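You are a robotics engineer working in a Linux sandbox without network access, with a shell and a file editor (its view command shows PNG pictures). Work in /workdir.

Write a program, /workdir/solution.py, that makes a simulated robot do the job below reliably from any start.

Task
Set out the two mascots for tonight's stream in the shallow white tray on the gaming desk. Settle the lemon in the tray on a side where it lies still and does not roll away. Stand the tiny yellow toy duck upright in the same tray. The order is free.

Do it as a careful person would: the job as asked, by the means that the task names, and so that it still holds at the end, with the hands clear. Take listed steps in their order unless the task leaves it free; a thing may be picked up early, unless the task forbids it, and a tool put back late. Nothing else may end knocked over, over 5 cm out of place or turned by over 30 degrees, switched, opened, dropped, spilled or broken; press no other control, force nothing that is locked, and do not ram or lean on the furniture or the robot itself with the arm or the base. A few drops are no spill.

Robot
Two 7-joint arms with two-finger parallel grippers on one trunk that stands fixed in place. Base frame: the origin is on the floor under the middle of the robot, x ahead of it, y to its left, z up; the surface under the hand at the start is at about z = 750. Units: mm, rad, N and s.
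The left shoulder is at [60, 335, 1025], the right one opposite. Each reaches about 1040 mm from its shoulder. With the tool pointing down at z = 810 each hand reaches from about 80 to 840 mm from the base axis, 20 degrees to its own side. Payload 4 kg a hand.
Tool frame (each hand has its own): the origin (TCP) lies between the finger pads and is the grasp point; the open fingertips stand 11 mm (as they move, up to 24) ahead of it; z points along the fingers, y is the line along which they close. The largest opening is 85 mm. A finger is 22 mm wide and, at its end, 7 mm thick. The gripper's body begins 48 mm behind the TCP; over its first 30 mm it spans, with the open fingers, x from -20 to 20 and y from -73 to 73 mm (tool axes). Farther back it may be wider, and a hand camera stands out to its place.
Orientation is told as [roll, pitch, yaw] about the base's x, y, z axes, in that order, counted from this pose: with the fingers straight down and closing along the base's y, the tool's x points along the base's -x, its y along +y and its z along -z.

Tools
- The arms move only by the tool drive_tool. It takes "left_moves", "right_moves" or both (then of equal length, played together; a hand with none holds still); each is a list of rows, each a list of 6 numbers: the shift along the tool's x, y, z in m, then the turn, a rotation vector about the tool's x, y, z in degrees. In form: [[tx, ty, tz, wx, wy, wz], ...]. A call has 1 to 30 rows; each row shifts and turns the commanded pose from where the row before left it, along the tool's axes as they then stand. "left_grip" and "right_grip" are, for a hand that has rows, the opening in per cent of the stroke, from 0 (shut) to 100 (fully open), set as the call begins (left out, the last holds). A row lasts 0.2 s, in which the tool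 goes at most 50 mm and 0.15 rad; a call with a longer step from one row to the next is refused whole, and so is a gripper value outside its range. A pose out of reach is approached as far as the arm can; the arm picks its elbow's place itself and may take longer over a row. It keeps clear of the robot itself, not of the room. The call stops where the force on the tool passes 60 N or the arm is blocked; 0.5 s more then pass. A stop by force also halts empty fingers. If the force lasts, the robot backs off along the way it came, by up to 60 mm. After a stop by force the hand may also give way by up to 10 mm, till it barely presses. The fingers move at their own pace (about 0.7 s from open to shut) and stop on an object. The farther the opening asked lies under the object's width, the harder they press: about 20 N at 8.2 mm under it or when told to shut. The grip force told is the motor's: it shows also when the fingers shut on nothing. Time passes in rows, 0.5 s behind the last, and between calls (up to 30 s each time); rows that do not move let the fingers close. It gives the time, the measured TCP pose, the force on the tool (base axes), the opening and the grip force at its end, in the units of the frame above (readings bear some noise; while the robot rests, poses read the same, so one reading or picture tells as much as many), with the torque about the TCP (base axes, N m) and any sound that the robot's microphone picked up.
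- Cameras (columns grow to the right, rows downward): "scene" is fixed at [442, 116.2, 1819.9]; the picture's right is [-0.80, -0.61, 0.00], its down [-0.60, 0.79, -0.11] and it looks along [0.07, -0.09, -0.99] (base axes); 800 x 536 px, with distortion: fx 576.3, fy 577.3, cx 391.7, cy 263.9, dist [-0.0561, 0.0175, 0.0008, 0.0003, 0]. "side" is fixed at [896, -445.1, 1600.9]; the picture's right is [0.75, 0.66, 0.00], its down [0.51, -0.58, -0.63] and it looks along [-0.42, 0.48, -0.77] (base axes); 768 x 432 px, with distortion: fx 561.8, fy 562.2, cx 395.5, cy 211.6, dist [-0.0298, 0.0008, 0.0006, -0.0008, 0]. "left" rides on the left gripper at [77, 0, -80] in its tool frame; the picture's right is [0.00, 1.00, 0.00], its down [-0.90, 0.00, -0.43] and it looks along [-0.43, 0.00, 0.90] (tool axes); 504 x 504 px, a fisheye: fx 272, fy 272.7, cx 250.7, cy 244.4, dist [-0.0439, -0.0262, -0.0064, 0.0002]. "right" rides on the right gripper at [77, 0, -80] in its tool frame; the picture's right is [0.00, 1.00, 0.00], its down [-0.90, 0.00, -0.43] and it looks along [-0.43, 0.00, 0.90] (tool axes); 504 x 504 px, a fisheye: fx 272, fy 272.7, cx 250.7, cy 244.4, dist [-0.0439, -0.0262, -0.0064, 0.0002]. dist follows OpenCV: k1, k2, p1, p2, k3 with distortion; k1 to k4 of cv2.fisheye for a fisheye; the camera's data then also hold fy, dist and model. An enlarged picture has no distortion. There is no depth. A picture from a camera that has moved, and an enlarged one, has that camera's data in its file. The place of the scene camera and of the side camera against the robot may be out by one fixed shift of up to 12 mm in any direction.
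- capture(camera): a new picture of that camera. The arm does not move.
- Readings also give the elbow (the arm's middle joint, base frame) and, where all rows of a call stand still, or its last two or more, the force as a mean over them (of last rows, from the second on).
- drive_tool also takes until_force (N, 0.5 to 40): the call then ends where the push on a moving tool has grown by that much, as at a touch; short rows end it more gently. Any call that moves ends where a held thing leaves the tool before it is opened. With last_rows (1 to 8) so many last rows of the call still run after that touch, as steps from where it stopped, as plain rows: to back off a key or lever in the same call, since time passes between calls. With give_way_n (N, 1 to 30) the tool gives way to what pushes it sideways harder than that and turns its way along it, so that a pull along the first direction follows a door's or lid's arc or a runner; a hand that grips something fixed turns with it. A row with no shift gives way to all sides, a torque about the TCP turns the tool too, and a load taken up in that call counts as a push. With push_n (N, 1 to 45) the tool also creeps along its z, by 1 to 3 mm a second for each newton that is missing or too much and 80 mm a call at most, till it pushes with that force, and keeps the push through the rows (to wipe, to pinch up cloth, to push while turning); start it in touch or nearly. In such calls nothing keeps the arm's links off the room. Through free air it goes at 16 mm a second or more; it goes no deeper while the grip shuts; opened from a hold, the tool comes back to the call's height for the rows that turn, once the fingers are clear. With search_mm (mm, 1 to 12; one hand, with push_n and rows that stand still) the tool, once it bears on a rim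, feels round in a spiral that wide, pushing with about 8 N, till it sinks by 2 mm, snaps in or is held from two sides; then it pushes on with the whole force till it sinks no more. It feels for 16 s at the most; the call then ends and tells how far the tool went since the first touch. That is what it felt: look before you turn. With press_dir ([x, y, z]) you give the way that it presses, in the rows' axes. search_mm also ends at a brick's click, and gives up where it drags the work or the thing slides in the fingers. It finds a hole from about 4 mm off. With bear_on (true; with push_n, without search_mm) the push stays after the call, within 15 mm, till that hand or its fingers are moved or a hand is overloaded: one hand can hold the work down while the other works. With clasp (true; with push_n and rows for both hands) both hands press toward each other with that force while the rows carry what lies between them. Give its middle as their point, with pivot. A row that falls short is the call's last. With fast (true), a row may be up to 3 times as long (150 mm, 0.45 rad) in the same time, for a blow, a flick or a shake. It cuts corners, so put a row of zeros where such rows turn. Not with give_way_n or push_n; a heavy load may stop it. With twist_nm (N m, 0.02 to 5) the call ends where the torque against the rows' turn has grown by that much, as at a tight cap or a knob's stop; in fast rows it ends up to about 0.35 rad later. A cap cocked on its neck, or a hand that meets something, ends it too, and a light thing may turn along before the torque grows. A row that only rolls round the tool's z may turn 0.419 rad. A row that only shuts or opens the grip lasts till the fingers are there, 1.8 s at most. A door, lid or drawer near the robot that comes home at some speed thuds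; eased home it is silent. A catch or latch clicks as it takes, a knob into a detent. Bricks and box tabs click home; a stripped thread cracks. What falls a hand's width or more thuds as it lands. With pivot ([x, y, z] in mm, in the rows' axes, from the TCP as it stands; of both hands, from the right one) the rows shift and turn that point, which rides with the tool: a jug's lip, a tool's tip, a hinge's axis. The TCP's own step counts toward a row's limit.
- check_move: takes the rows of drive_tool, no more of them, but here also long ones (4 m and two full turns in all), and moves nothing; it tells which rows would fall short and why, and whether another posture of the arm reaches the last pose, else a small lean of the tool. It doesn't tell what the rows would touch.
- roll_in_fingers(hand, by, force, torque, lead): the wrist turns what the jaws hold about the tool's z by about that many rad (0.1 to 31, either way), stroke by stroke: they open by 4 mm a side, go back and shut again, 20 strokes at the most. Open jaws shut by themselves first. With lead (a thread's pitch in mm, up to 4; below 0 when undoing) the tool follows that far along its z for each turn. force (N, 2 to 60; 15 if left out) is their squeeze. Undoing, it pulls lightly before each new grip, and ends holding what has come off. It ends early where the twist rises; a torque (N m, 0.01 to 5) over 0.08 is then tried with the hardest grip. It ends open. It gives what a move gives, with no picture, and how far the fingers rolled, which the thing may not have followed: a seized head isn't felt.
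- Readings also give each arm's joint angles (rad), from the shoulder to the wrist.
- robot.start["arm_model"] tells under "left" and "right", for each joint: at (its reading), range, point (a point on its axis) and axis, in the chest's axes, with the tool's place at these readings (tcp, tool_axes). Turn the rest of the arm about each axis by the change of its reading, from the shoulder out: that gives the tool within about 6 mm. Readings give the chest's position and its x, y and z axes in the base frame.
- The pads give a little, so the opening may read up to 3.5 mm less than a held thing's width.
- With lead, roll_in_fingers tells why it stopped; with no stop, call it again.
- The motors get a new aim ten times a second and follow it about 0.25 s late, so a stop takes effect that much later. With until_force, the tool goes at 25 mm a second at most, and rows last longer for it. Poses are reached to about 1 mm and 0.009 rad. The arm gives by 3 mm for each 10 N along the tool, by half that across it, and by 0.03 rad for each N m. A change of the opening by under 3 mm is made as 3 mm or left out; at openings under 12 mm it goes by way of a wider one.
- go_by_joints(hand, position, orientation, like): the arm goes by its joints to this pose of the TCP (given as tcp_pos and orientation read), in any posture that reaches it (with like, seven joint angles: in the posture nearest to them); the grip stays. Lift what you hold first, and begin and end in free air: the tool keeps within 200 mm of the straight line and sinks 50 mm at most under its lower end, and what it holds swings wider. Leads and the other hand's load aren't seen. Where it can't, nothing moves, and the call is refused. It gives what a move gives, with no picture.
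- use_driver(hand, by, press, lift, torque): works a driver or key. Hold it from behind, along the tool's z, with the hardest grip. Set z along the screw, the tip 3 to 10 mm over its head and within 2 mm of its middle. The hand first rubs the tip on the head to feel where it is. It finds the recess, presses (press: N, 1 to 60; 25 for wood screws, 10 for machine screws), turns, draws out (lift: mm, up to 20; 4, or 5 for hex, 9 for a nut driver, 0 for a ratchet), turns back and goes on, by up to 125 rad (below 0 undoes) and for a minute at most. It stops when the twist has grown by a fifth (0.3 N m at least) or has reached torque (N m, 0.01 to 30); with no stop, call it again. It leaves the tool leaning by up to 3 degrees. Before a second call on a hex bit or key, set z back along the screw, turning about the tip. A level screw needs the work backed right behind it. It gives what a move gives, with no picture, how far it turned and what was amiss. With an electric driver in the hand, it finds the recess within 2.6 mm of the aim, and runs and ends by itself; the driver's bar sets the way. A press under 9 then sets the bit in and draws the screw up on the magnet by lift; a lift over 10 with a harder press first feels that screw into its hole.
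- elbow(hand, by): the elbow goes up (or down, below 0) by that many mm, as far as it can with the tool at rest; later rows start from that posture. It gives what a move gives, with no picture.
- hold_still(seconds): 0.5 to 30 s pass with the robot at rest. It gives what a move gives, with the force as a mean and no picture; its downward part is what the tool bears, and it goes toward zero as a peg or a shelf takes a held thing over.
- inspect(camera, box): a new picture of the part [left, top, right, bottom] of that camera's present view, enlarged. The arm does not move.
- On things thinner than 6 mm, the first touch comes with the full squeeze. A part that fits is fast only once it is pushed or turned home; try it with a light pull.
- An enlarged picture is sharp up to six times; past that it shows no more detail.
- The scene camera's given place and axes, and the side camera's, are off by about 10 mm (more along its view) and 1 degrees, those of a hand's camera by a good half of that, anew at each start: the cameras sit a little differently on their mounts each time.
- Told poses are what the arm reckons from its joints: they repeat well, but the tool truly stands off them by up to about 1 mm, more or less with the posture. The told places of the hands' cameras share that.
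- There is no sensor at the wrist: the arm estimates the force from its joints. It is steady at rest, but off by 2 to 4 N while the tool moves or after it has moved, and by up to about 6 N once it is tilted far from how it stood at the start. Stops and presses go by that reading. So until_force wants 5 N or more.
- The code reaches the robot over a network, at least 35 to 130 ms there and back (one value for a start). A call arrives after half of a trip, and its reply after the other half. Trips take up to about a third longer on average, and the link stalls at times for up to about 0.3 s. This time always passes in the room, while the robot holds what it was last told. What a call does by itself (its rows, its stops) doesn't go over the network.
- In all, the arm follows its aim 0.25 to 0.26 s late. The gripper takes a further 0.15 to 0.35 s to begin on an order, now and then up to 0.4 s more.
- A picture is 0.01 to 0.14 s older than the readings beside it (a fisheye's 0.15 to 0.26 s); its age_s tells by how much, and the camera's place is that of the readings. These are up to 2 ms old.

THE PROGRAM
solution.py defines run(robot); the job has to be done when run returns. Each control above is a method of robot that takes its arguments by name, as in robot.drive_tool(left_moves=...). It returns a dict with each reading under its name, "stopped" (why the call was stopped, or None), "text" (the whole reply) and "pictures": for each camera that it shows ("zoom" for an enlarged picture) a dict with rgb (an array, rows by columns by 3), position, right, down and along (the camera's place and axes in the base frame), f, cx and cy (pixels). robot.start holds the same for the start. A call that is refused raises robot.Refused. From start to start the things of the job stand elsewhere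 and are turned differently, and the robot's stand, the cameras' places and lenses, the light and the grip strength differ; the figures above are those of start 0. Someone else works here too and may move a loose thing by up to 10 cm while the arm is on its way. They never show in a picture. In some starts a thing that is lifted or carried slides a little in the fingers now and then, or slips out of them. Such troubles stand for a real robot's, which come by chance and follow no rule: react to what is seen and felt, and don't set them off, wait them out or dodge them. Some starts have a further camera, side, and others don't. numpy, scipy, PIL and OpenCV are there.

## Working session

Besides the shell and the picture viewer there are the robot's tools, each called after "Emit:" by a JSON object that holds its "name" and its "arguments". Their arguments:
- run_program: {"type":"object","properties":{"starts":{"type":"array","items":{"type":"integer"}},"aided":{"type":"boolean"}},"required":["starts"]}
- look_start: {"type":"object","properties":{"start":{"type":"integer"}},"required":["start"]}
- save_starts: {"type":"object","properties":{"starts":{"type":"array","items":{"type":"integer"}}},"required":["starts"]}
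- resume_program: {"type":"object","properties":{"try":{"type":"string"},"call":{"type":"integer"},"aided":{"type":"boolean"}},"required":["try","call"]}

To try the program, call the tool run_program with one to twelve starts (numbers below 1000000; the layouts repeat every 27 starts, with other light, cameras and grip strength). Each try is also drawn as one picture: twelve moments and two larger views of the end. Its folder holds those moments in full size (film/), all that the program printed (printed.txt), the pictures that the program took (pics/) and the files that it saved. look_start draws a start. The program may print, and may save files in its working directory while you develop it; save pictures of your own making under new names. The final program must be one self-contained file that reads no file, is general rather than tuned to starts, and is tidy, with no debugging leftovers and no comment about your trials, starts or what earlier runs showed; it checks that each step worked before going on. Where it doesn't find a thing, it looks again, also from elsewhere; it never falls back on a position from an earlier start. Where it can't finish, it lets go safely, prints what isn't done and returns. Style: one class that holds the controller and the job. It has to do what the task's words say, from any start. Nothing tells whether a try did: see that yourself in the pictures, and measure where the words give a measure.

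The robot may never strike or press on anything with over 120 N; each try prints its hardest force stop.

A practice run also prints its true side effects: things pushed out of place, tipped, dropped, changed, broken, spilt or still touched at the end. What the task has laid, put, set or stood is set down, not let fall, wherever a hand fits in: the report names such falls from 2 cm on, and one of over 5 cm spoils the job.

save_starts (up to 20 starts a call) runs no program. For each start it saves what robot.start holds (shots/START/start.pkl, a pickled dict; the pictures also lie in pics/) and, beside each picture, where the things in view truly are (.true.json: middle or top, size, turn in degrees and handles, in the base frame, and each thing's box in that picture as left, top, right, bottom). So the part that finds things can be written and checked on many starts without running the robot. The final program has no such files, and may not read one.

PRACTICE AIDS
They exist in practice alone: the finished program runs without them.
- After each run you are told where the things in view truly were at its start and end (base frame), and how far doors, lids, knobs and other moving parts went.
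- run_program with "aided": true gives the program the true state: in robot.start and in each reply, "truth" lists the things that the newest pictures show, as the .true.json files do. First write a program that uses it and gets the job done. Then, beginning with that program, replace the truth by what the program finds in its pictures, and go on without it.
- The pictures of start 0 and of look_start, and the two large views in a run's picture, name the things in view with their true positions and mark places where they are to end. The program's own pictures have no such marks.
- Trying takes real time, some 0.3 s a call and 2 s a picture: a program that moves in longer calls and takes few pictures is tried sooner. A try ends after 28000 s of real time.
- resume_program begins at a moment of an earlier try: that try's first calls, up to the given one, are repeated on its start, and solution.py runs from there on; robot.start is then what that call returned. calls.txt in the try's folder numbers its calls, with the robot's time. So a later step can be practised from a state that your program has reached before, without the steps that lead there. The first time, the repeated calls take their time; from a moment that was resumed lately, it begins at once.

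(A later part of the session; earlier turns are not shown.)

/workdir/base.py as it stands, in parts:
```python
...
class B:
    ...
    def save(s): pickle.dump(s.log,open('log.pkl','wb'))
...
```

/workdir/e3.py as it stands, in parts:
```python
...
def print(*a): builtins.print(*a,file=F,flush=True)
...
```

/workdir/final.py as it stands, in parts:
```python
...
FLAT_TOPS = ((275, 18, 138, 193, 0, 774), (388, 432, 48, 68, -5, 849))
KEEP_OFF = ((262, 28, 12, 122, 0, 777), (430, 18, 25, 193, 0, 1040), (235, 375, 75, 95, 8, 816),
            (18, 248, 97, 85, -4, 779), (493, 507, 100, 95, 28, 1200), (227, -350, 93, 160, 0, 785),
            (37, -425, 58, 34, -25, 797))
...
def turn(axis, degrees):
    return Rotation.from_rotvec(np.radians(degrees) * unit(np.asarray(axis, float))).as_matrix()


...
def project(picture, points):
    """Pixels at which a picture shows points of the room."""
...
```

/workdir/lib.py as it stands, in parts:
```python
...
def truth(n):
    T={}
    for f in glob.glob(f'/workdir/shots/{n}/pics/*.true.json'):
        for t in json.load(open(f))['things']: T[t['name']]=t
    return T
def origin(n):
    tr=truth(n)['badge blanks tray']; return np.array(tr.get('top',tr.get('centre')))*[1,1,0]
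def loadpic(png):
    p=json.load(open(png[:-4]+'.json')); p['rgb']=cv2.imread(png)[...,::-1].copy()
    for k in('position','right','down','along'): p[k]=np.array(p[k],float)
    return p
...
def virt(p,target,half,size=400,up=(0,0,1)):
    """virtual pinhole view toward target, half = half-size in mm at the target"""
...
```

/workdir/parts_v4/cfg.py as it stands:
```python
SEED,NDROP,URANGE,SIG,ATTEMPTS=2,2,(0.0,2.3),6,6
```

View /workdir/v/s110.png

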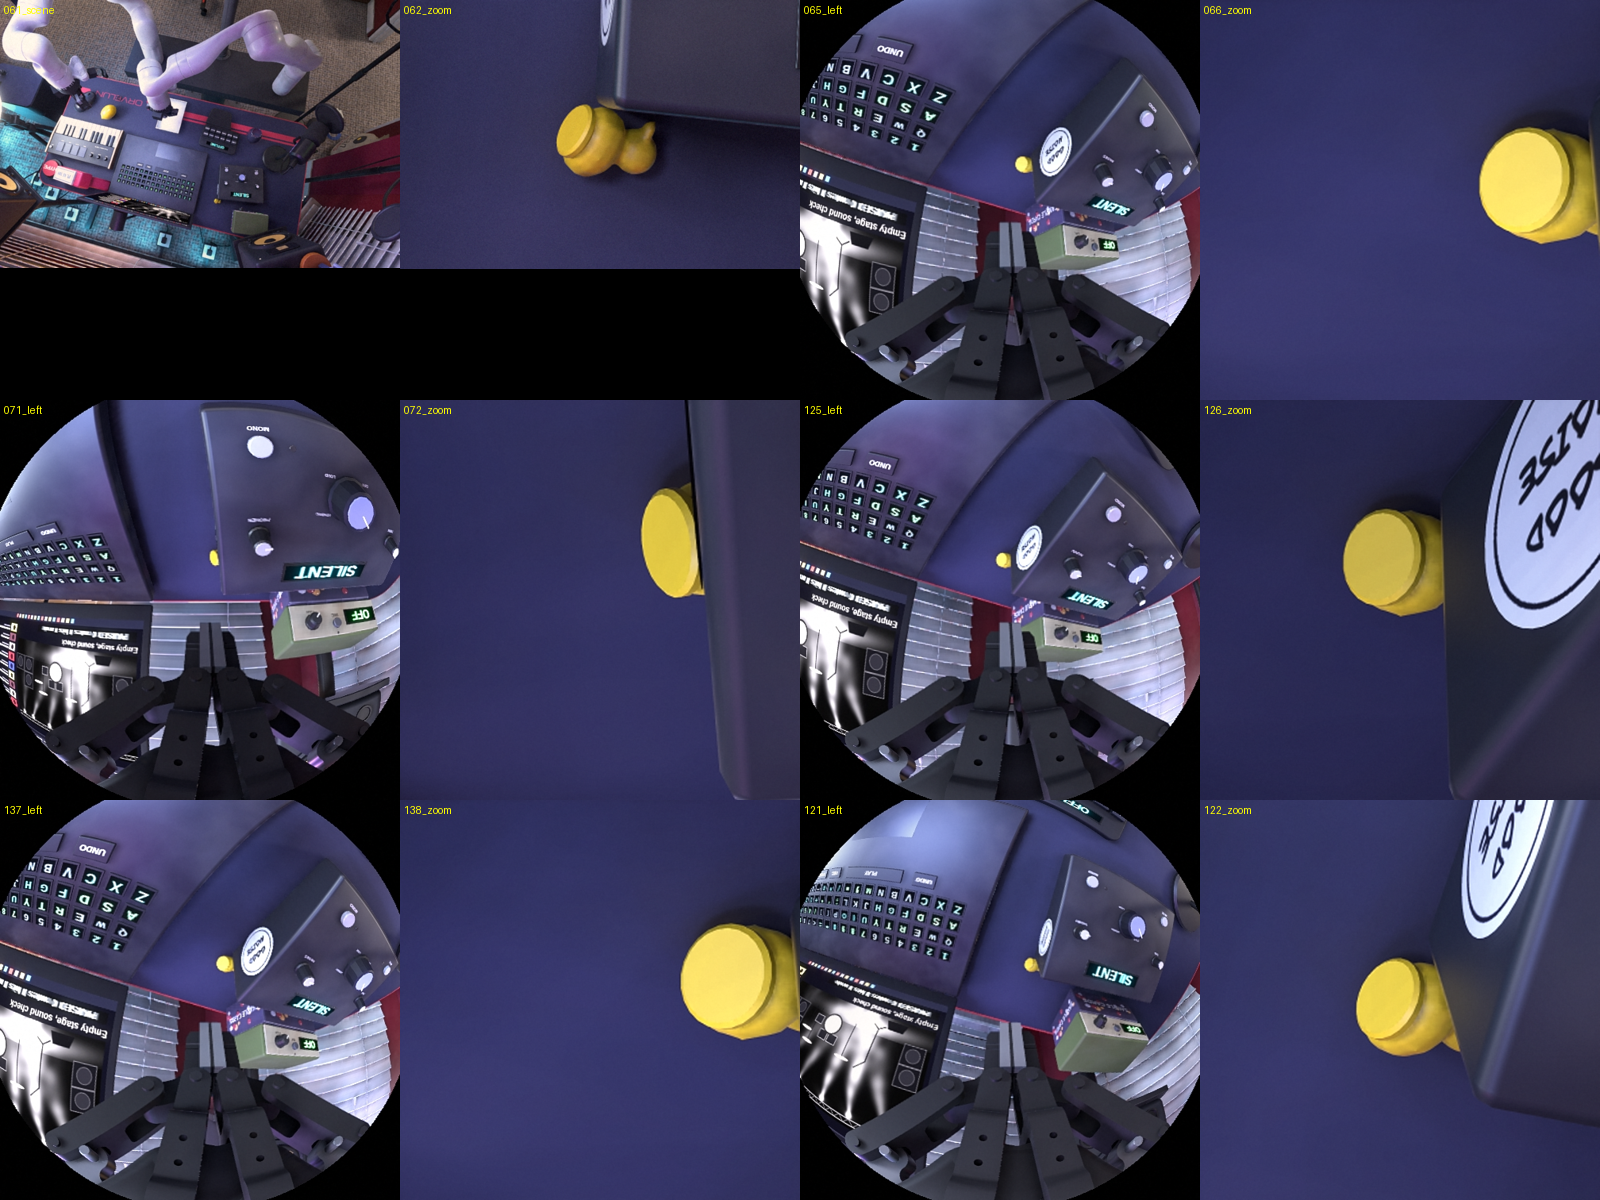

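```bash
cd /workdir && cat parts/b_see.py; cat parts/dev.py parts/hook.py parts/cfg.py; cat mk.sh res.sh
```

```text
def fit_edges(picture, lines_at, start, reaches):
    """Fit lines of the room, drawn with their bright side on the left, to a picture's edges.

    Gives the parameters of lines_at and, for each line, the share of it that lies on an edge.
    """
    grey = cv2.GaussianBlur(picture["rgb"][..., 1].astype(np.float32), (0, 0), 0.7)
    spread = np.linspace(0.12, 0.88, 16)[:, None]

    def pixels_at(values):
        lines = lines_at(values)
        return project(picture, lines[:, :1] + spread * (lines[:, 1:] - lines[:, :1]))

    values = np.array(start, float)
    for reach in reaches:
        pixels = pixels_at(values)
        normals = unit(np.gradient(pixels, axis=1))[..., ::-1] * (1, -1)
        offsets = np.arange(-reach, reach + 0.1, 0.25)
        probes = pixels[:, :, None] + offsets[:, None] * normals[:, :, None]
        profile = map_coordinates(grey, [probes[..., 1], probes[..., 0]], order=1, cval=np.nan)
        rise = np.nan_to_num(profile[..., 8:] - profile[..., :-8])
        seen = rise.max(-1) > 15
        weights = np.maximum(rise - 0.7 * rise.max(-1, keepdims=True), 1e-9)
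        weights *= np.abs(offsets[4:-4] - offsets[4:-4][rise.argmax(-1)][..., None]) < 1.6
        edges = pixels + normals * (weights @ offsets[4:-4] / weights.sum(-1))[..., None]
        fit = least_squares(lambda v: (((pixels_at(v) - edges) * normals).sum(-1) * seen).ravel(),
                            values, loss="soft_l1", f_scale=0.7, max_nfev=30)
        values = fit.x
    return values, (seen & (np.abs(fit.fun.reshape(seen.shape)) < 2.2)).mean(1)


def tray_in(picture):
    """The pose (axes, middle of the floor) of the white tray in a picture, or None."""
    cell = 3.0
    xs, ys = np.arange(50, 750, cell), np.arange(-600, 400, cell)
    grid = np.stack([*np.meshgrid(xs, ys), np.full((len(ys), len(xs)), RIM)], -1)
    top_view = np.log(sample(picture, grid)[..., 1].astype(np.float32) + 30)
    spots = cell * np.stack(np.meshgrid(np.arange(-36, 37), np.arange(-36, 37)), -1)
    best = (0.0, None)
    for yaw in range(-90, 90, 6):
        local = spots @ turn(UP, yaw)[:2, :2]
        beyond = np.abs(local) - TRAY_HALF
        contrasts = []
        for axis, sign in itertools.product((0, 1), (1, -1)):
            side = (sign * local[..., axis] > 0) & (beyond[..., 1 - axis] < -4)
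            inner, outer = (side & (np.abs(beyond[..., axis] - middle) < 7) for middle in (-8, 10))
            contrasts.append(cv2.filter2D(top_view, -1, inner / inner.sum() - outer / outer.sum()))
        score = np.min(contrasts, 0) + 0.3 * np.mean(contrasts, 0)
        if score.max() > best[0]:
            best = (score.max(), np.r_[grid.reshape(-1, 3)[score.argmax()], yaw])
    if best[0] < 0.35:
        return None

    def rim(values):
        corners = np.c_[TRAY_HALF * [(1, 1), (-1, 1), (-1, -1), (1, -1)], np.zeros(4)]
        corners = corners @ turn(UP, values[3]).T + values[:3]
        return np.stack([corners, np.roll(corners, -1, 0)], 1)

    scale = picture["f"] / np.linalg.norm(best[1][:3] - picture["position"])
    (x, y, z, yaw), shares = fit_edges(picture, rim, best[1], (2 + 9 * scale, 2 + 4 * scale, 3))
    if np.sort(shares)[1] < 0.5 or shares.min() < 0.2 or abs(z - RIM) > 25:
        return None
    return turn(UP, (yaw + 90) % 180 - 90), np.array([x, y, FLOOR])


def camera_shift_in(picture, place, axes, width):
    """How far a hand's camera sits off its told place (tool axes), or None.

    The picture shows the hand's dark fingertips against something bright.
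    """
    tip, inner, outer = tip_reach(width) - 1.7, width / 2, width / 2 + 7.1
    path = np.array([(-10.1, inner, tip - 20), (-10.1, inner, tip), (10.1, inner, tip),
                     (10.1, outer, tip), (10.1, outer, tip - 6)])
    lines = np.concatenate([np.stack([p[:-1], p[1:]], 1) for p in (path, path[::-1] * (1, -1, 1))])
    grey = cv2.GaussianBlur(picture["rgb"][..., 1].astype(np.float32), (0, 0), 1)
    strength = np.hypot(cv2.Sobel(grey, -1, 1, 0), cv2.Sobel(grey, -1, 0, 1))
    strength = np.minimum(strength, 300) * (cv2.erode(grey, np.ones((7, 7))) < 90)
    strength = cv2.GaussianBlur(strength, (0, 0), 2)
    points = np.concatenate([lines[:, 0] + f * (lines[:, 1] - lines[:, 0]) for f in np.linspace(0.1, 0.9, 5)])
    shifts = np.array(list(itertools.product(range(-15, 16), repeat=3)), float)
    pixels = project(picture, place + (points - shifts[:, None]) @ axes.T).round().astype(int)
    pixels = pixels.clip(0, np.array(grey.shape[::-1]) - 1)
    start = shifts[strength[pixels[..., 1], pixels[..., 0]].sum(1).argmax()]
    shift, shares = fit_edges(picture, lambda s: place + (lines - s) @ axes.T, start, (6, 4, 3))
    return shift if min(shares[:4].mean(), shares[4:].mean()) > 0.55 else None


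def yellowness(rgb):
    red, green, blue = cv2.split(cv2.GaussianBlur(rgb.astype(np.float32), (0, 0), 0.8))
    return (np.minimum(red, green) - blue) / (np.maximum(red, green) + 15)


def outline(picture, point, radius):
    """Rays round the yellow patch that a picture shows near a point, or None."""
    size = 220
    view = point - picture["position"]
    right = unit(np.cross(picture["down"], view))
    patch_axes = np.array([right, np.cross(unit(view), right)]) * 2 * radius / size
    cells = np.stack(np.meshgrid(np.arange(size), np.arange(size)), -1)
    patch = sample(picture, point + (cells - size / 2) @ patch_axes).astype(np.float32)
    yellow = yellowness(patch)
    near = np.hypot(*(cells - size / 2).T) < 0.35 * size
    peak = np.percentile(yellow[near], 95)
    if peak < 0.25:
        return None
    limit = max(0.3 * peak, (peak + np.percentile(yellow[~near], 60)) / 2)
    mask = cv2.morphologyEx((yellow > limit).astype(np.uint8), cv2.MORPH_OPEN, np.ones((3, 3)))
    mask = cv2.morphologyEx(mask, cv2.MORPH_CLOSE, cv2.getStructuringElement(cv2.MORPH_ELLIPSE, (7, 7)))
    contours = [c for c in cv2.findContours(mask, cv2.RETR_EXTERNAL, cv2.CHAIN_APPROX_NONE)[0]
                if cv2.contourArea(c) > 0.025 * size ** 2]
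    if not contours:
        return None
    border = max(contours, key=lambda c: cv2.pointPolygonTest(c, (size / 2, size / 2), True))[:, 0]
    border = gaussian_filter1d(border.astype(float), 2, axis=0, mode="wrap")
    normals = unit(np.roll(border, -3, 0) - np.roll(border, 3, 0) + 1e-9)[:, ::-1] * (-1, 1)
    offsets = np.arange(-3, 7.1, 0.5)
    probes = (border[:, None] + offsets[:, None] * normals[:, None]).astype(np.float32)
    colours = cv2.remap(cv2.GaussianBlur(patch, (0, 0), 0.8), probes[..., 0], probes[..., 1], cv2.INTER_LINEAR)
    change = np.linalg.norm(np.gradient(colours, axis=1), axis=-1) * np.exp(-(offsets / 7) ** 2)
    weights = np.maximum(change - 0.7 * change.max(1, keepdims=True), 1e-9)
    border += normals * (weights @ offsets / weights.sum(1))[:, None]
    return unit(view + (border[np.linspace(0, len(border) - 1, 90).astype(int)] - size / 2) @ patch_axes)


def gaps(shape, axes, place, eye, directions):
    """By how much rays pass outside (or, below zero, inside) a union of ellipsoids."""
    middles, radii = shape[:, None, :3], shape[:, None, 3:]
    start, along = ((eye - place) @ axes - middles) / radii, unit(directions @ axes / radii)
    nearest = start - along * (start * along).sum(-1, keepdims=True)
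    distance = np.linalg.norm(nearest, axis=-1)
    return ((distance - 1) * distance / (np.linalg.norm(nearest / radii, axis=-1) + 1e-9)).min(0)


def extent(thing, axes, direction):
    """How far a mascot reaches from its middle in a direction."""
    local = direction @ axes
    return (thing["shape"][:, :3] @ local + np.linalg.norm(thing["shape"][:, 3:] * local, axis=1)).max()


def resting_turns(thing):
    """Axes in which a mascot may rest, to start a fit from."""
    upright = [turn(UP, yaw) for yaw in range(0, 360, 60)]
    if thing is LEMON:
        return upright
    return upright + [turn(UP, yaw) @ turn((0, 1, 0), 92) @ turn(UP, roll)
                      for yaw in range(0, 360, 45) for roll in range(0, 360, 90)]


def fit_pose(thing, eye, directions, turns, tilt_weight):
    """The pose (axes, middle) in which a mascot shows these outline rays, or None.

    Each fit starts from one of the turns and is held near its tilt with the given weight.
    """
    view = unit(directions.mean(0))
    solid_angle = abs(np.cross(directions - view, np.roll(directions, 1, 0) - view).sum(0) @ view) / 2
    distance = np.sqrt(thing["area"] / solid_angle)
    freedom = np.r_[[0.3 * distance] * 3, [25] * 3]

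    def pose(values, axes):
        return Rotation.from_rotvec(values[3:] / 20).as_matrix() @ axes, values[:3]

    def misfit(values, first_axes):
        axes, middle = pose(values, first_axes)
        off = gaps(thing["shape"], axes, middle, eye, directions) / thing["slack"]
        off *= distance / np.linalg.norm(middle - eye)
        standing = abs(first_axes[2, 2])
        return np.r_[0.5 * np.sign(off) * np.sqrt(np.log1p(4 * off ** 2)),
                     tilt_weight * (axes[2] - first_axes[2]) * (standing, standing, 1)]

    fits = []
    for axes in turns:
        start = np.r_[eye + view * distance - axes @ thing["shape"][:, :3].mean(0) / 2, 0, 0, 0]
        fit = least_squares(misfit, start, args=(axes,), method="dogbox", max_nfev=25, ftol=1e-3,
                            bounds=(start - freedom, start + freedom))
        fits.append((fit.cost, np.mean(np.abs(fit.fun) < 0.63), pose(fit.x, axes)))
    _, share, (axes, middle) = min(fits, key=lambda fit: fit[0])
    height = np.clip(middle[2], *thing["heights"])
    stretch = (height - eye[2]) / (middle[2] - eye[2])
    if share < 0.72 or abs(stretch - 1) > 0.06 + 10 / distance:
        return None
    return axes, eye + stretch * (middle - eye)


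def yellow_spots(picture, thing):
    """Places at which yellow patches of a picture could be this mascot, going by their size."""
    yellow = yellowness(picture["rgb"])
    eye = picture["position"]
    spots = []
    for limit in (0.42, 0.3, 0.16):
        _, _, boxes, middles = cv2.connectedComponentsWithStats((yellow > limit).astype(np.uint8))
        for (_, _, width, height, area), pixel in zip(boxes[1:], middles[1:]):
            if area < 25 or area < 0.35 * width * height or max(width, height) > 2.6 * min(width, height):
                continue
            view, across, down = rays(picture, pixel + [(0, 0), (1, 0), (0, 1)])
            scale = 1 / np.sqrt(area * np.linalg.norm(np.cross(across - view, down - view)))
            if view[2] > -0.1:
                continue
            distance = scale * np.sqrt(thing["area"])
            fitting = np.clip(distance, *np.sort((thing["heights"] - eye[2]) / view[2]))
            as_lemon = scale * np.sqrt(LEMON["area"]) * view[2] / (LEMON["heights"][0] - eye[2])
            if not 0.65 * fitting < distance < 1.5 * fitting:
                continue
            if thing is DUCK and view[2] < -0.6 and 0.75 < as_lemon < 1.4:
                continue
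            spot = eye + view * fitting
            if all(np.linalg.norm(np.cross(other - eye, view)) > thing["look"] / 2 for other in spots):
                spots.append(spot)
    return spots



# ---------------- development tail
import pickle, builtins, traceback
np.set_printoptions(precision=1,suppress=True,linewidth=250)
LOG=open('log.txt','w')
def log(*a): builtins.print(*a,file=LOG,flush=True)
class Dev(MascotSetter):
    def __init__(s,robot):
        super().__init__(robot); s.T={t['name']:t for t in robot.start.get('truth') or []}; s.Q=[]; s.n=0; s.zooms=[]; s.d=0
    def call(s,control,**a):
        r=super().call(control,**a); s.n+=1
        for t in r.get('truth') or []: s.T[t['name']]=t
        if control not in('capture','inspect'):
            s.Q.append((s.n,control,np.array(r['left_joint angles']),np.array(r['right_joint angles'])))
        if control in('drive_tool','go_by_joints'):
            h=a.get('hand') or ('left' if 'left_moves' in a else 'right')
            log('  '*s.d+'.',s.n,control[:2],h[0],'t%.0f'%r['time_s'],np.array(r[h+'_tcp_pos']),'q',np.round(r[h+'_joint angles'],1),'F',np.array(r[h+'_contact_force']),'w',r[h+'_width'],r[h+'_grip_force'],(r['stopped'] or '')[:75])
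        return r
    def enlarge(s,camera,picture,point,radius):
        z=super().enlarge(camera,picture,point,radius)
        if z is not None: s.zooms.append(dict(n=s.n,cam=camera,pic=z,point=point,radius=radius,T={k:s.T.get(k) for k in('lemon','toy duck')}))
        return z
    def see(s,camera,thing,*a,**k):
        r=super().see(camera,thing,*a,**k); t=s.T.get('toy duck' if thing is DUCK else 'lemon'); msg='None'
        if r:
            msg='%s yaw %.0f tilt %.0f crown %.0f'%(r[1],heading_of(r[0][:,0]),np.degrees(np.arccos(r[0][2,2])),heading_of(r[0][:,2]))
            if t: msg+=' ERR %s true tilt %s'%(r[1]+(r[0]@[2.2,0,5] if thing is DUCK else 0)-t['centre'],t['tilt'])
        log('  '*s.d+'see',s.n,camera,'duck' if thing is DUCK else 'lemon',msg); return r
    def duck_grasps(s,pose):
        r=super().duck_grasps(pose); log('  '*s.d+'grasps',[('hd %.0f sl %.0f sh %s lift %.0f'%(heading_of(-a[:,0]),np.degrees(np.arccos(min(1,-a[2,2]))),sh,s.duck_overlap(pose,a,sh,1.5))) for a,sh in r[:2]]); return r
    def lemon_plans(s,pose,goal):
        r=super().lemon_plans(pose,goal); log('  '*s.d+'lplans',len(r),[(p[0]-pose[1])@p[1] for p in r[:1]],s.in_desk_frame(pose[1])); return r
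def wrap(name):
    def f(s,*a,**k):
        log('  '*s.d+name,*[x for x in a if isinstance(x,str)]); s.d+=1
        try: r=getattr(super(Dev,s),name)(*a,**k)
        finally: s.d-=1
        out=r[1] if name in('take_duck','close_in') else (s.tray[1],round(heading_of(s.tray[0][:,0]),1)) if name=='find_tray' else s.camera_shift if name=='calibrate' else bool(r) if name=='locate' else r
        log('  '*s.d+name,'=>',out); return r
    setattr(Dev,name,f)
for _n in 'find_tray calibrate locate take_duck bring_duck standing_duck carry_lemon lemon_lies_still feel_down put_down_here'.split(): wrap(_n)
def run(robot):
    d=HOOK(robot) if 'HOOK' in globals() else Dev(robot)
    try: d.set_out()
    except Exception: log(traceback.format_exc()); raise
    finally: pickle.dump(dict(Q=d.Q,zooms=d.zooms,tray=d.tray,start={k:v for k,v in robot.start.items() if k!='pictures'}),open('log.pkl','wb'))

class HOOK(Dev):
    def set_out(s):
        rng=np.random.default_rng(int(abs(s.state['left_tcp_pos'][0]*100))+SEED)
        s.use('left'); log('RESULT first',s.stand_duck(),s.n)
        R=np.array(list(ROUTE)+[(42,0,45),(42,0,40)],float)
        for k in range(NDROP):
            for _ in range(4):
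                pose=s.locate('left',DUCK)
                if not pose: break
                pose,out=s.take_duck(pose,*s.duck_grasps(pose)[0])
                if out=='held': break
            else: break
            if not pose: break
            p,a=s.pose('left'); s.move('left',np.r_[p[:2],900],a)
            u=rng.uniform(*URANGE); i=int(u); P=R[i]+(u-i)*(R[i+1]-R[i])+np.r_[rng.normal(0,SIG,2),0]
            axes=aim(34 if P[0]>150 else -20,35); W=s.on_desk(P)
            s.swing('left',s.on_desk((200,160,150)),axes) if P[0]>150 else None
            s.swing('left',np.r_[W[:2],900],axes); s.move('left',W,axes)
            s.grip('left',45); s.grip('left',0); s.call('hold_still',seconds=1.5); s.find_tray('left'); s.look('scene')
            t=s.T['toy duck']; t0=s.state['time_s']; n0=s.n
            log('RESULT drop',k,'at',P,'-> last seen',s.in_desk_frame(np.array(t['centre'])),'tilt',t['tilt'])
            ok=s.stand_duck(); t=s.T['toy duck']
            log('RESULT     ',ok,'calls',n0,s.n,'secs %.0f'%(s.state['time_s']-t0),s.in_tray_frame(np.array(t['centre'])),'tilt',t['tilt'])
            if not ok or np.linalg.norm(s.tray[1]-s.desk[1])>25: break
        s.rest('left')
SEED,NDROP,URANGE,SIG,ATTEMPTS=5,3,(0.3,4.6),3,8
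#!/bin/bash
cd /workdir; cat parts/a_head.py parts/b_see.py parts/c_motion.py parts/d_job.py > final.py; cat final.py "$@" > solution.py; python -m py_compile solution.py && wc -l final.py
#!/bin/bash
cd /workdir; date; for d in runs/$1_*; do echo == $d; grep -E 'RESULT|Trace|Error|^grasps|^take_duck =>|^bring_duck =>' $d/log.txt | sed -E "s/^RESULT/\n/; s/^grasps \['([^']*)'.*/<\1>/; s/^take_duck => //; s/^bring_duck => (.).*/B\1/; s/hd //; s/ sh / /; s/, /,/g; s/ +/ /g" | awk '{printf "%s ", $0} /^$/{print ""}'; echo; done; python t15.py runs/$1_*
```

```bash
cd /workdir; cat lib.py; cat t15.py; ls runs | tail -40 | tr '\n' ' '; cat runs/027_start110/pics/062_zoom.json
```

```text
import pickle, json, glob, numpy as np, cv2
def load(n): return pickle.load(open(f'/workdir/shots/{n}/start.pkl','rb'))
def truth(n):
    T={}
    for f in glob.glob(f'/workdir/shots/{n}/pics/*.true.json'):
        for t in json.load(open(f))['things']: T[t['name']]=t
    return T
def origin(n):
    tr=truth(n)['badge blanks tray']; return np.array(tr.get('top',tr.get('centre')))*[1,1,0]
def loadpic(png):
    p=json.load(open(png[:-4]+'.json')); p['rgb']=cv2.imread(png)[...,::-1].copy()
    for k in('position','right','down','along'): p[k]=np.array(p[k],float)
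    return p
def project(p,X):
    X=np.asarray(X,float); R=np.array([p['right'],p['down'],p['along']]); c=(X-p['position'])@R.T
    fx=p['f']; fy=p.get('fy',fx); d=p.get('dist')
    if p.get('model')=='fisheye':
        r=np.hypot(c[...,0],c[...,1])+1e-9; t=np.arctan2(r,c[...,2]); t2=t*t
        td=t*(1+t2*(d[0]+t2*(d[1]+t2*(d[2]+t2*d[3])))); x=c[...,0]/r*td; y=c[...,1]/r*td
    else:
        x=c[...,0]/c[...,2]; y=c[...,1]/c[...,2]
        if d is not None:
            r2=x*x+y*y; k=1+r2*(d[0]+r2*(d[1]+r2*d[4]))
            x,y=x*k+2*d[2]*x*y+d[3]*(r2+2*x*x), y*k+d[2]*(r2+2*y*y)+2*d[3]*x*y
    return np.stack([x*fx+p['cx'],y*fy+p['cy']],-1)
def ray(p,uv):
    uv=np.asarray(uv,float); fx=p['f']; fy=p.get('fy',fx); d=p.get('dist')
    x=(uv[...,0]-p['cx'])/fx; y=(uv[...,1]-p['cy'])/fy
    if p.get('model')=='fisheye':
        td=np.hypot(x,y)+1e-9; t=td.copy()
        for _ in range(20):
            t2=t*t; t=np.minimum(td/(1+t2*(d[0]+t2*(d[1]+t2*(d[2]+t2*d[3])))),1.4)
        c=np.stack([x/td*np.sin(t),y/td*np.sin(t),np.cos(t)],-1)
    else:
        if d is not None:
            x0,y0=x,y
            for _ in range(10):
                r2=x*x+y*y; k=1+r2*(d[0]+r2*(d[1]+r2*d[4]))
                x,y=(x0-2*d[2]*x*y-d[3]*(r2+2*x*x))/k,(y0-d[2]*(r2+2*y*y)-2*d[3]*x*y)/k
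        c=np.stack([x,y,np.ones_like(x)],-1); c/=np.linalg.norm(c,axis=-1,keepdims=True)
    return c@np.array([p['right'],p['down'],p['along']])
def tri(os_,ds):
    A=np.zeros((3,3));b=np.zeros(3)
    for o,d in zip(os_,ds):
        M=np.eye(3)-np.outer(d,d);A+=M;b+=M@o
    X=np.linalg.solve(A,b)
    return X,[float(np.linalg.norm(np.cross(X-o,d))) for o,d in zip(os_,ds)]
def virt(p,target,half,size=400,up=(0,0,1)):
    """virtual pinhole view toward target, half = half-size in mm at the target"""
    a=np.asarray(target,float)-p['position']; D=np.linalg.norm(a); a/=D
    r=np.cross(a,up); r/=np.linalg.norm(r); dn=np.cross(a,r); f=size/2/half*D
    q=dict(position=p['position'],right=r,down=dn,along=a,f=f,cx=size/2,cy=size/2)
    g=np.stack(np.meshgrid(np.arange(size),np.arange(size)),-1)
    uv=project(p,p['position']+1000*ray(q,g)).astype(np.float32)
    q['rgb']=cv2.remap(p['rgb'],uv[...,0],uv[...,1],cv2.INTER_CUBIC)
    return q
# arm clearance along logged joint paths
import sys,pickle,glob
from final import *
class R: pass
def segd(P,a,b):
    a,b=np.array(a,float),np.array(b,float); t=np.clip((P-a)@(b-a)/((b-a)@(b-a)),0,1); return np.linalg.norm(P-a-t[:,None]*(b-a),axis=1)
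def boxd(P,x,y,hx,hy,yaw,lo,hi):
    l=(P-(x,y,(lo+hi)/2))@turn(UP,yaw); d=np.abs(l)-(hx,hy,(hi-lo)/2); return np.linalg.norm(np.maximum(d,0),axis=1)+np.minimum(d.max(1),0)
OBS={'mic':lambda P:np.minimum(segd(P,(88,515,750),(88,515,1080))-20,segd(P,(20,553,1100),(160,475,1085))-48),'cable':lambda P:segd(P,(200,456,1000),(200,456,1060))-8,
 'lid':lambda P:boxd(P,425,18,18,193,0,774,1040),'speaker':lambda P:boxd(P,493,507,100,95,28,920,1200),'jar':lambda P:segd(P,(18,390,750),(18,390,817))-35,
 'mixer':lambda P:boxd(P,235,375,75,95,8,700,814),'laptop':lambda P:boxd(P,275,18,138,193,0,700,776),'pad':lambda P:boxd(P,18,248,97,85,-4,700,777),'midi':lambda P:boxd(P,222,-380,88,185,0,700,800)}
def body(m,h,q,w=30):
    t,ax,P,_=m.chain(h,q); H=t+hand_points(w)[::3]@ax.T; s=np.linspace(0,1,9)[:,None]
    A=np.r_[P[5]+s*(t-140*ax[:,2]-P[5]),P[5]+s*(P[3]-P[5]),P[3]+s*(P[1]-P[3])]
    return np.r_[H,A],np.r_[np.zeros(len(H)),[48]*18,[60]*9],t
def check(d,verbose=False):
    L=pickle.load(open(d+'/log.pkl','rb')); r=R(); r.start=dict(L['start'],pictures={}); m=MascotSetter(r)
    o=[np.array(t.get('top',t.get('centre'))) for t in r.start['truth'] if t['name']=='badge blanks tray'] if r.start.get('truth') else []
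    o=(o[0] if o else L['tray'][1])*(1,1,0); worst={}; sag=(0,0)
    last={h:np.array(r.start[h+'_joint angles']) for h in('left','right')}
    for n,c,ql,qr in L['Q']:
        for h,q in(('left',ql),('right',qr)):
            if np.abs(q-last[h]).max()<0.01: continue
            T=[]
            for s in np.linspace(0,1,7) if c=='go_by_joints' else [1]:
                P,rad,t=body(m,h,last[h]+s*(q-last[h])); T.append(t)
                for k,f in OBS.items():
                    v=(f(P-o)-rad).min()
                    if v<worst.get(k,(999,))[0]: worst[k]=(round(v),n)
            if c=='go_by_joints':
                T=np.array(T); g=(T[0,2]+np.linspace(0,1,7)*(T[-1,2]-T[0,2])-T[:,2]).max(); sag=max(sag,(round(g),n))
            last[h]=q
    print(d[5:],'sag',sag,' '.join('%s %d@%d'%(k,*v) for k,v in worst.items() if v[0]<45))
if __name__=='__main__':
    for d in sys.argv[1:]: check(d)
020_start106 020_start107 020_start108 020_start109 021_start100 021_start107 021_start108 022_start107 023_start105 023_start107 023_start108 023_start41 023_start42 023_start43 023_start44 023_start45 023_start46 023_start47 024_start100 024_start102 024_start104 024_start13 024_start44 024_start47 025_start48 025_start49 025_start50 025_start51 026_start52 026_start53 027_start110 027_start111 027_start112 027_start113 027_start114 027_start115 027_start116 027_start117 027_start118 027_start119 {"position": [681.0, 24.2, 1815.9], "right": [-0.2385, 0.9711, 0.0], "down": [0.9398, 0.2308, -0.2521], "along": [-0.2448, -0.0601, -0.9677], "f": 7118.6, "cx": -233.1, "cy": -1787.0, "age_s": 0.047}
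```

```bash
cd /workdir && cat > t30.py <<'E'
import sys,json
from lib import *
import final as F
from PIL import Image
d='runs/027_start110/pics/'
o=np.array([340.,-160,0])
def box(x,y,hx,hy,yaw,top):
    c=np.array([(1,1),(-1,1),(-1,-1),(1,-1)])*(hx,hy)@F.turn(F.UP,yaw)[:2,:2].T+(x,y)
    L=[]
    for i in range(4):
        a,b=c[i],c[(i+1)%4]
        L+=[(np.r_[a,750],np.r_[b,750]),(np.r_[a,top],np.r_[b,top]),(np.r_[a,750],np.r_[a,top])]
    return L
out=[]
for n in sys.argv[1:]:
    p=loadpic(d+n+'.png'); q=virt(p,o+(345,320,785),125,750,up=(1,0,0.01)); im=q['rgb'].copy()
    for b,col in ((F.KEEP_OFF[2],(255,0,0)),(F.FLAT_TOPS[1],(0,255,0)),(F.FLAT_TOPS[0],(0,255,255))):
        for a,c in box(*b):
            u=project(q,np.array([a,c])+o).round().astype(int); cv2.line(im,tuple(u[0].tolist()),tuple(u[1].tolist()),col,1)
    cv2.putText(im,n,(5,20),0,0.6,(255,255,0)); out.append(im)
Image.fromarray(np.vstack([np.hstack(out[:2]),np.hstack(out[2:])])).save('v/geo.png')
E
python t30.py 065_left 121_left 151_left 083_left
```

```text
(no output)
```

View /workdir/v/geo.png

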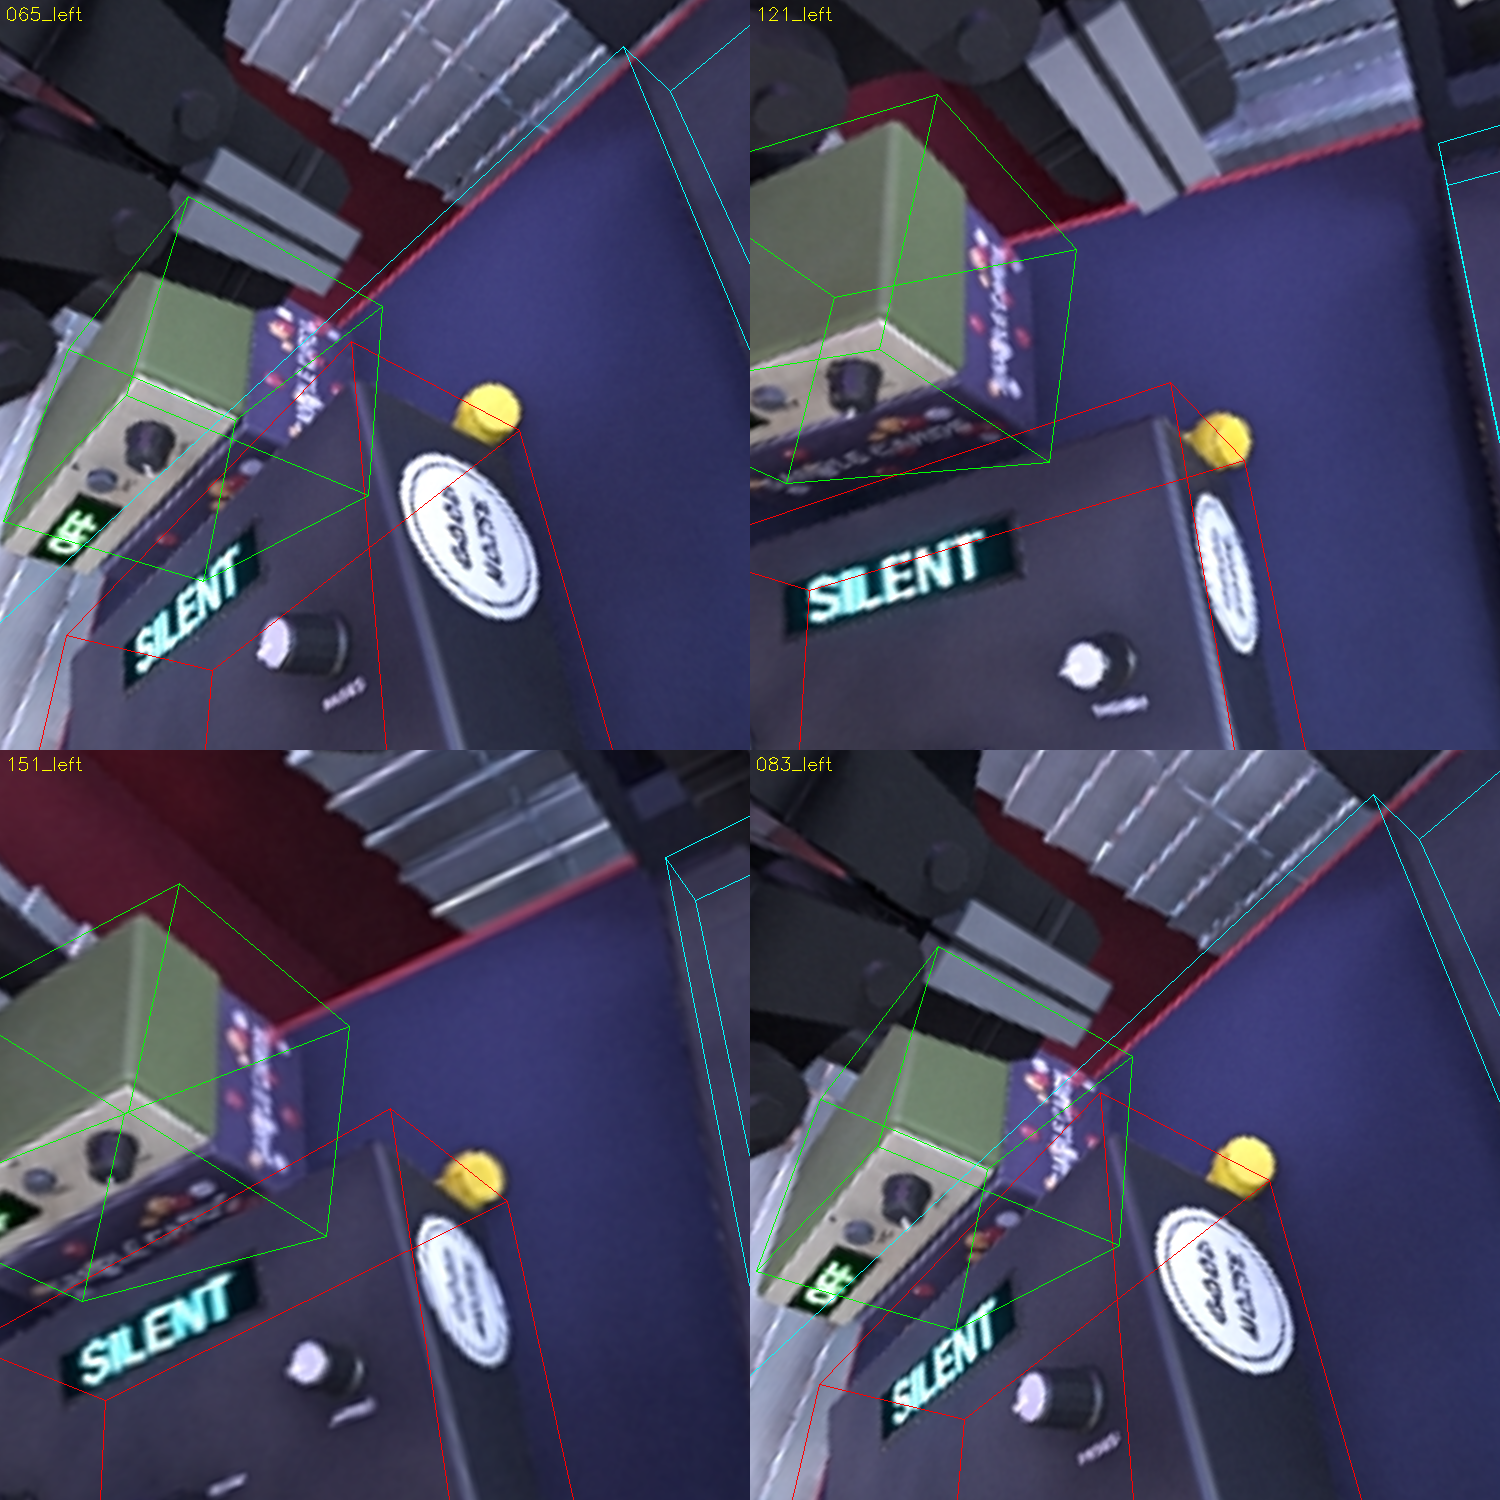

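```bash
cd /workdir && python - <<'E'
from lib import *
import os
print(sorted(os.listdir('shots'),key=int))
for n in (0,):
    T=truth(n); o=origin(n)
    for k,t in T.items():
        if 'midi' in k: continue
        print(k,{a:(np.round(np.array(b)-o,0).tolist() if a in('centre','top') else b) for a,b in t.items() if a not in('name','box')})
E
cat t16.py; for r in 023 024 025; do python t16.py $r; done 2>&1 | tail -30
```

```text
['0', '1', '2', '3', '4', '5', '6', '7', '8', '9', '10', '11', '12', '13', '14', '15', '16', '17', '18', '19', '20', '21', '22', '23', '24', '25', '26', '27', '28', '29', '30', '31', '32', '33', '34', '35', '36', '37', '38', '39']
lemon {'centre': [78.0, -199.0, 778.0], 'size': [85.0, 58.0, 56.0], 'yaw': -76.0, 'tilt': 0, 'foot_top_z': [750.0, 806.0]}
badge blanks tray {'top': [0.0, 0.0, 753.0], 'size': [100.0, 150.0], 'yaw': -90.0}
toy duck {'centre': [388.0, 394.0, 862.0], 'size': [18.0, 26.0, 26.0], 'yaw': 16.0, 'tilt': 0, 'foot_top_z': [849.0, 875.0]}
monitor mono key {'centre': [195.0, 304.0, 790.0], 'handles': [[585.0, 194.0, 792.0]], 'moves': 'slides', 'axis': [0.19, 0.03, -0.98], 'now': -0.0, 'shut_open': [0.0, 3.0]}
headphone level knob {'centre': [254.0, 311.0, 808.0], 'handles': [[644.0, 201.0, 809.0]], 'moves': 'turns', 'axis': [0.19, 0.03, -0.98], 'pivot': [646.0, 201.0, 799.0], 'now': 40.0, 'shut_open': [0.0, 270.0]}
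monitor volume knob {'centre': [214.0, 372.0, 803.0], 'handles': [[603.0, 262.0, 805.0]], 'moves': 'turns', 'axis': [0.19, 0.03, -0.98], 'pivot': [606.0, 262.0, 793.0], 'now': 90.0, 'shut_open': [0.0, 270.0]}
stream pad desk key {'centre': [60.0, 258.0, 772.0], 'handles': [[450.0, 148.0, 777.0]], 'moves': 'slides', 'axis': [0.0, 0.0, -1.0], 'now': -0.0, 'shut_open': [0.0, 3.0]}
stream pad intro key {'centre': [62.0, 284.0, 772.0], 'handles': [[452.0, 174.0, 777.0]], 'moves': 'slides', 'axis': [0.0, 0.0, -1.0], 'now': -0.0, 'shut_open': [0.0, 3.0]}
stream pad booth key {'centre': [58.0, 231.0, 772.0], 'handles': [[448.0, 121.0, 777.0]], 'moves': 'slides', 'axis': [0.0, 0.0, -1.0], 'now': -0.0, 'shut_open': [0.0, 3.0]}
stream pad live key {'centre': [64.0, 310.0, 772.0], 'handles': [[454.0, 200.0, 777.0]], 'moves': 'slides', 'axis': [0.0, 0.0, -1.0], 'now': -0.0, 'shut_open': [0.0, 3.0]}
stream pad break key {'centre': [56.0, 205.0, 772.0], 'handles': [[446.0, 95.0, 777.0]], 'moves': 'slides', 'axis': [0.0, 0.0, -1.0], 'now': -0.0, 'shut_open': [0.0, 3.0]}
stream pad cam one key {'centre': [34.0, 259.0, 772.0], 'handles': [[424.0, 149.0, 777.0]], 'moves': 'slides', 'axis': [0.0, 0.0, -1.0], 'now': -0.0, 'shut_open': [0.0, 3.0]}
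stream pad clip key {'centre': [36.0, 286.0, 772.0], 'handles': [[426.0, 176.0, 777.0]], 'moves': 'slides', 'axis': [0.0, 0.0, -1.0], 'now': -0.0, 'shut_open': [0.0, 3.0]}
stream pad cam two key {'centre': [32.0, 233.0, 772.0], 'handles': [[422.0, 123.0, 777.0]], 'moves': 'slides', 'axis': [0.0, 0.0, -1.0], 'now': -0.0, 'shut_open': [0.0, 3.0]}
stream pad mute key {'centre': [38.0, 312.0, 772.0], 'handles': [[428.0, 202.0, 777.0]], 'moves': 'slides', 'axis': [0.0, 0.0, -1.0], 'now': -0.0, 'shut_open': [0.0, 3.0]}
stream pad end key {'centre': [54.0, 178.0, 772.0], 'handles': [[444.0, 68.0, 777.0]], 'moves': 'slides', 'axis': [0.0, 0.0, -1.0], 'now': -0.0, 'shut_open': [0.0, 3.0]}
import glob,re,sys,numpy as np
rows=[]
for f in sorted(glob.glob('runs/*/log.txt')):
    run=int(f.split('/')[1][:3])
    if run<int(sys.argv[1]): continue
    L=open(f).read().split('\n'); tray=None; i=0
    while i<len(L):
        l=L[i]
        m=re.search(r'find_tray => \(array\(\[\s*([-\d.]+),\s*([-\d.]+)',l)
        if m: tray=np.array([float(m[1]),float(m[2]),750])
        if l.strip()=='bring_duck':
            def P(l):
                m=re.match(r'\s*\. (\d+) (..) l t(\d+) \[([^\]]*)\].* w ([\d.]+) ([\d.]+)',l)
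                return m and (int(m[3]),np.array([float(x) for x in m[4].split()]),float(m[5]),float(m[6]),'left the tool' in l)
            j=i-1
            while not P(L[j]): j-=1
            t0,p0,w0,f0,_=P(L[j]); d=0; last=p0; k=0; out=None; pw=w0
            j=i+1
            while j<len(L) and 'bring_duck =>' not in L[j]:
                p=P(L[j])
                if p:
                    k+=1; d+=np.linalg.norm(p[1]-last); last=p[1]; t=p[0]
                    if p[4] or p[2]<8: out='SLIP move %d'%k; break
                    if p[2]>pw+8: break
                j+=1
            print(f.split('/')[1], 'from',(p0-tray).round(),'w %.0f f %.0f'%(w0,f0),'t %d dist %.0f'%(t-t0,d),'at',(last-tray).round(),out or '')
        i+=1
025_start48 from [196. 152.  46.] w 20 f 41 t 22 dist 294 at [ 8. -6. 29.] 
025_start48 from [16. 12. 27.] w 20 f 41 t 22 dist 58 at [31.  5. 30.] 
025_start48 from [177. 124.  47.] w 20 f 41 t 22 dist 266 at [ 8. -2. 29.] 
025_start48 from [16. 12. 27.] w 20 f 41 t 21 dist 57 at [31.  5. 30.] 
025_start49 from [388. 382. 125.] w 18 f 40 t 21 dist 657 at [42.  1. 31.] 
025_start49 from [59. 16. 28.] w 19 f 39 t 21 dist 93 at [ 7. -3. 29.] 
025_start49 from [20.  9. 27.] w 19 f 40 t 3 dist 28 at [15.  4. 47.] SLIP move 2
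025_start49 from [27.  6. 28.] w 18 f 40 t 10 dist 63 at [49. -1. 29.] 
025_start49 from [243. 144.  50.] w 18 f 40 t 15 dist 320 at [ 7. -1. 51.] SLIP move 5
025_start49 from [-30. -29.  27.] w 26 f 40 t 12 dist 88 at [ 4.  2. 28.] 
025_start49 from [17. 11. 27.] w 19 f 40 t 21 dist 59 at [32.  5. 30.] 
025_start49 from [59. -5. 28.] w 17 f 40 t 3 dist 28 at [49. -1. 47.] SLIP move 2
025_start49 from [30.  6. 28.] w 18 f 40 t 9 dist 60 at [49.  0. 29.] 
025_start50 from [384. 430. 126.] w 17 f 28 t 23 dist 662 at [42. -0. 31.] 
025_start50 from [ 97. 123.  24.] w 20 f 28 t 21 dist 205 at [ 6. -2. 29.] 
025_start50 from [16.  8. 27.] w 20 f 28 t 20 dist 57 at [32.  6. 30.] 
025_start50 from [74. 70. 24.] w 26 f 28 t 14 dist 137 at [13.  2. 28.] 
025_start50 from [16. 10. 27.] w 19 f 28 t 21 dist 58 at [32.  5. 30.] 
025_start50 from [250. 185.  46.] w 17 f 27 t 15 dist 332 at [47.  0. 29.] 
025_start51 from [371. 392. 125.] w 18 f 42 t 19 dist 651 at [44.  1. 30.] 
025_start51 from [118. 106.  25.] w 20 f 42 t 23 dist 197 at [12.  2. 28.] 
025_start51 from [18. 11. 27.] w 20 f 42 t 18 dist 55 at [32.  5. 31.] 
025_start51 from [-56.  82.  24.] w 19 f 43 t 24 dist 146 at [ 9.  0. 28.] 
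025_start51 from [  5. -23.  27.] w 20 f 42 t 11 dist 64 at [ 9. -6. 28.] 
025_start51 from [17.  7. 26.] w 20 f 43 t 21 dist 57 at [32.  6. 30.] 
025_start51 from [55.  2. 27.] w 18 f 43 t 9 dist 48 at [49. -1. 28.] 
026_start52 from [364. 441. 125.] w 20 f 38 t 23 dist 684 at [42.  6. 33.] 
026_start52 from [45.  1. 27.] w 18 f 38 t 12 dist 47 at [49.  0. 28.] 
026_start53 from [372. 421. 126.] w 18 f 35 t 21 dist 662 at [42.  0. 31.] 
026_start53 from [43.  0. 28.] w 18 f 34 t 10 dist 44 at [42.  1. 29.] 
```

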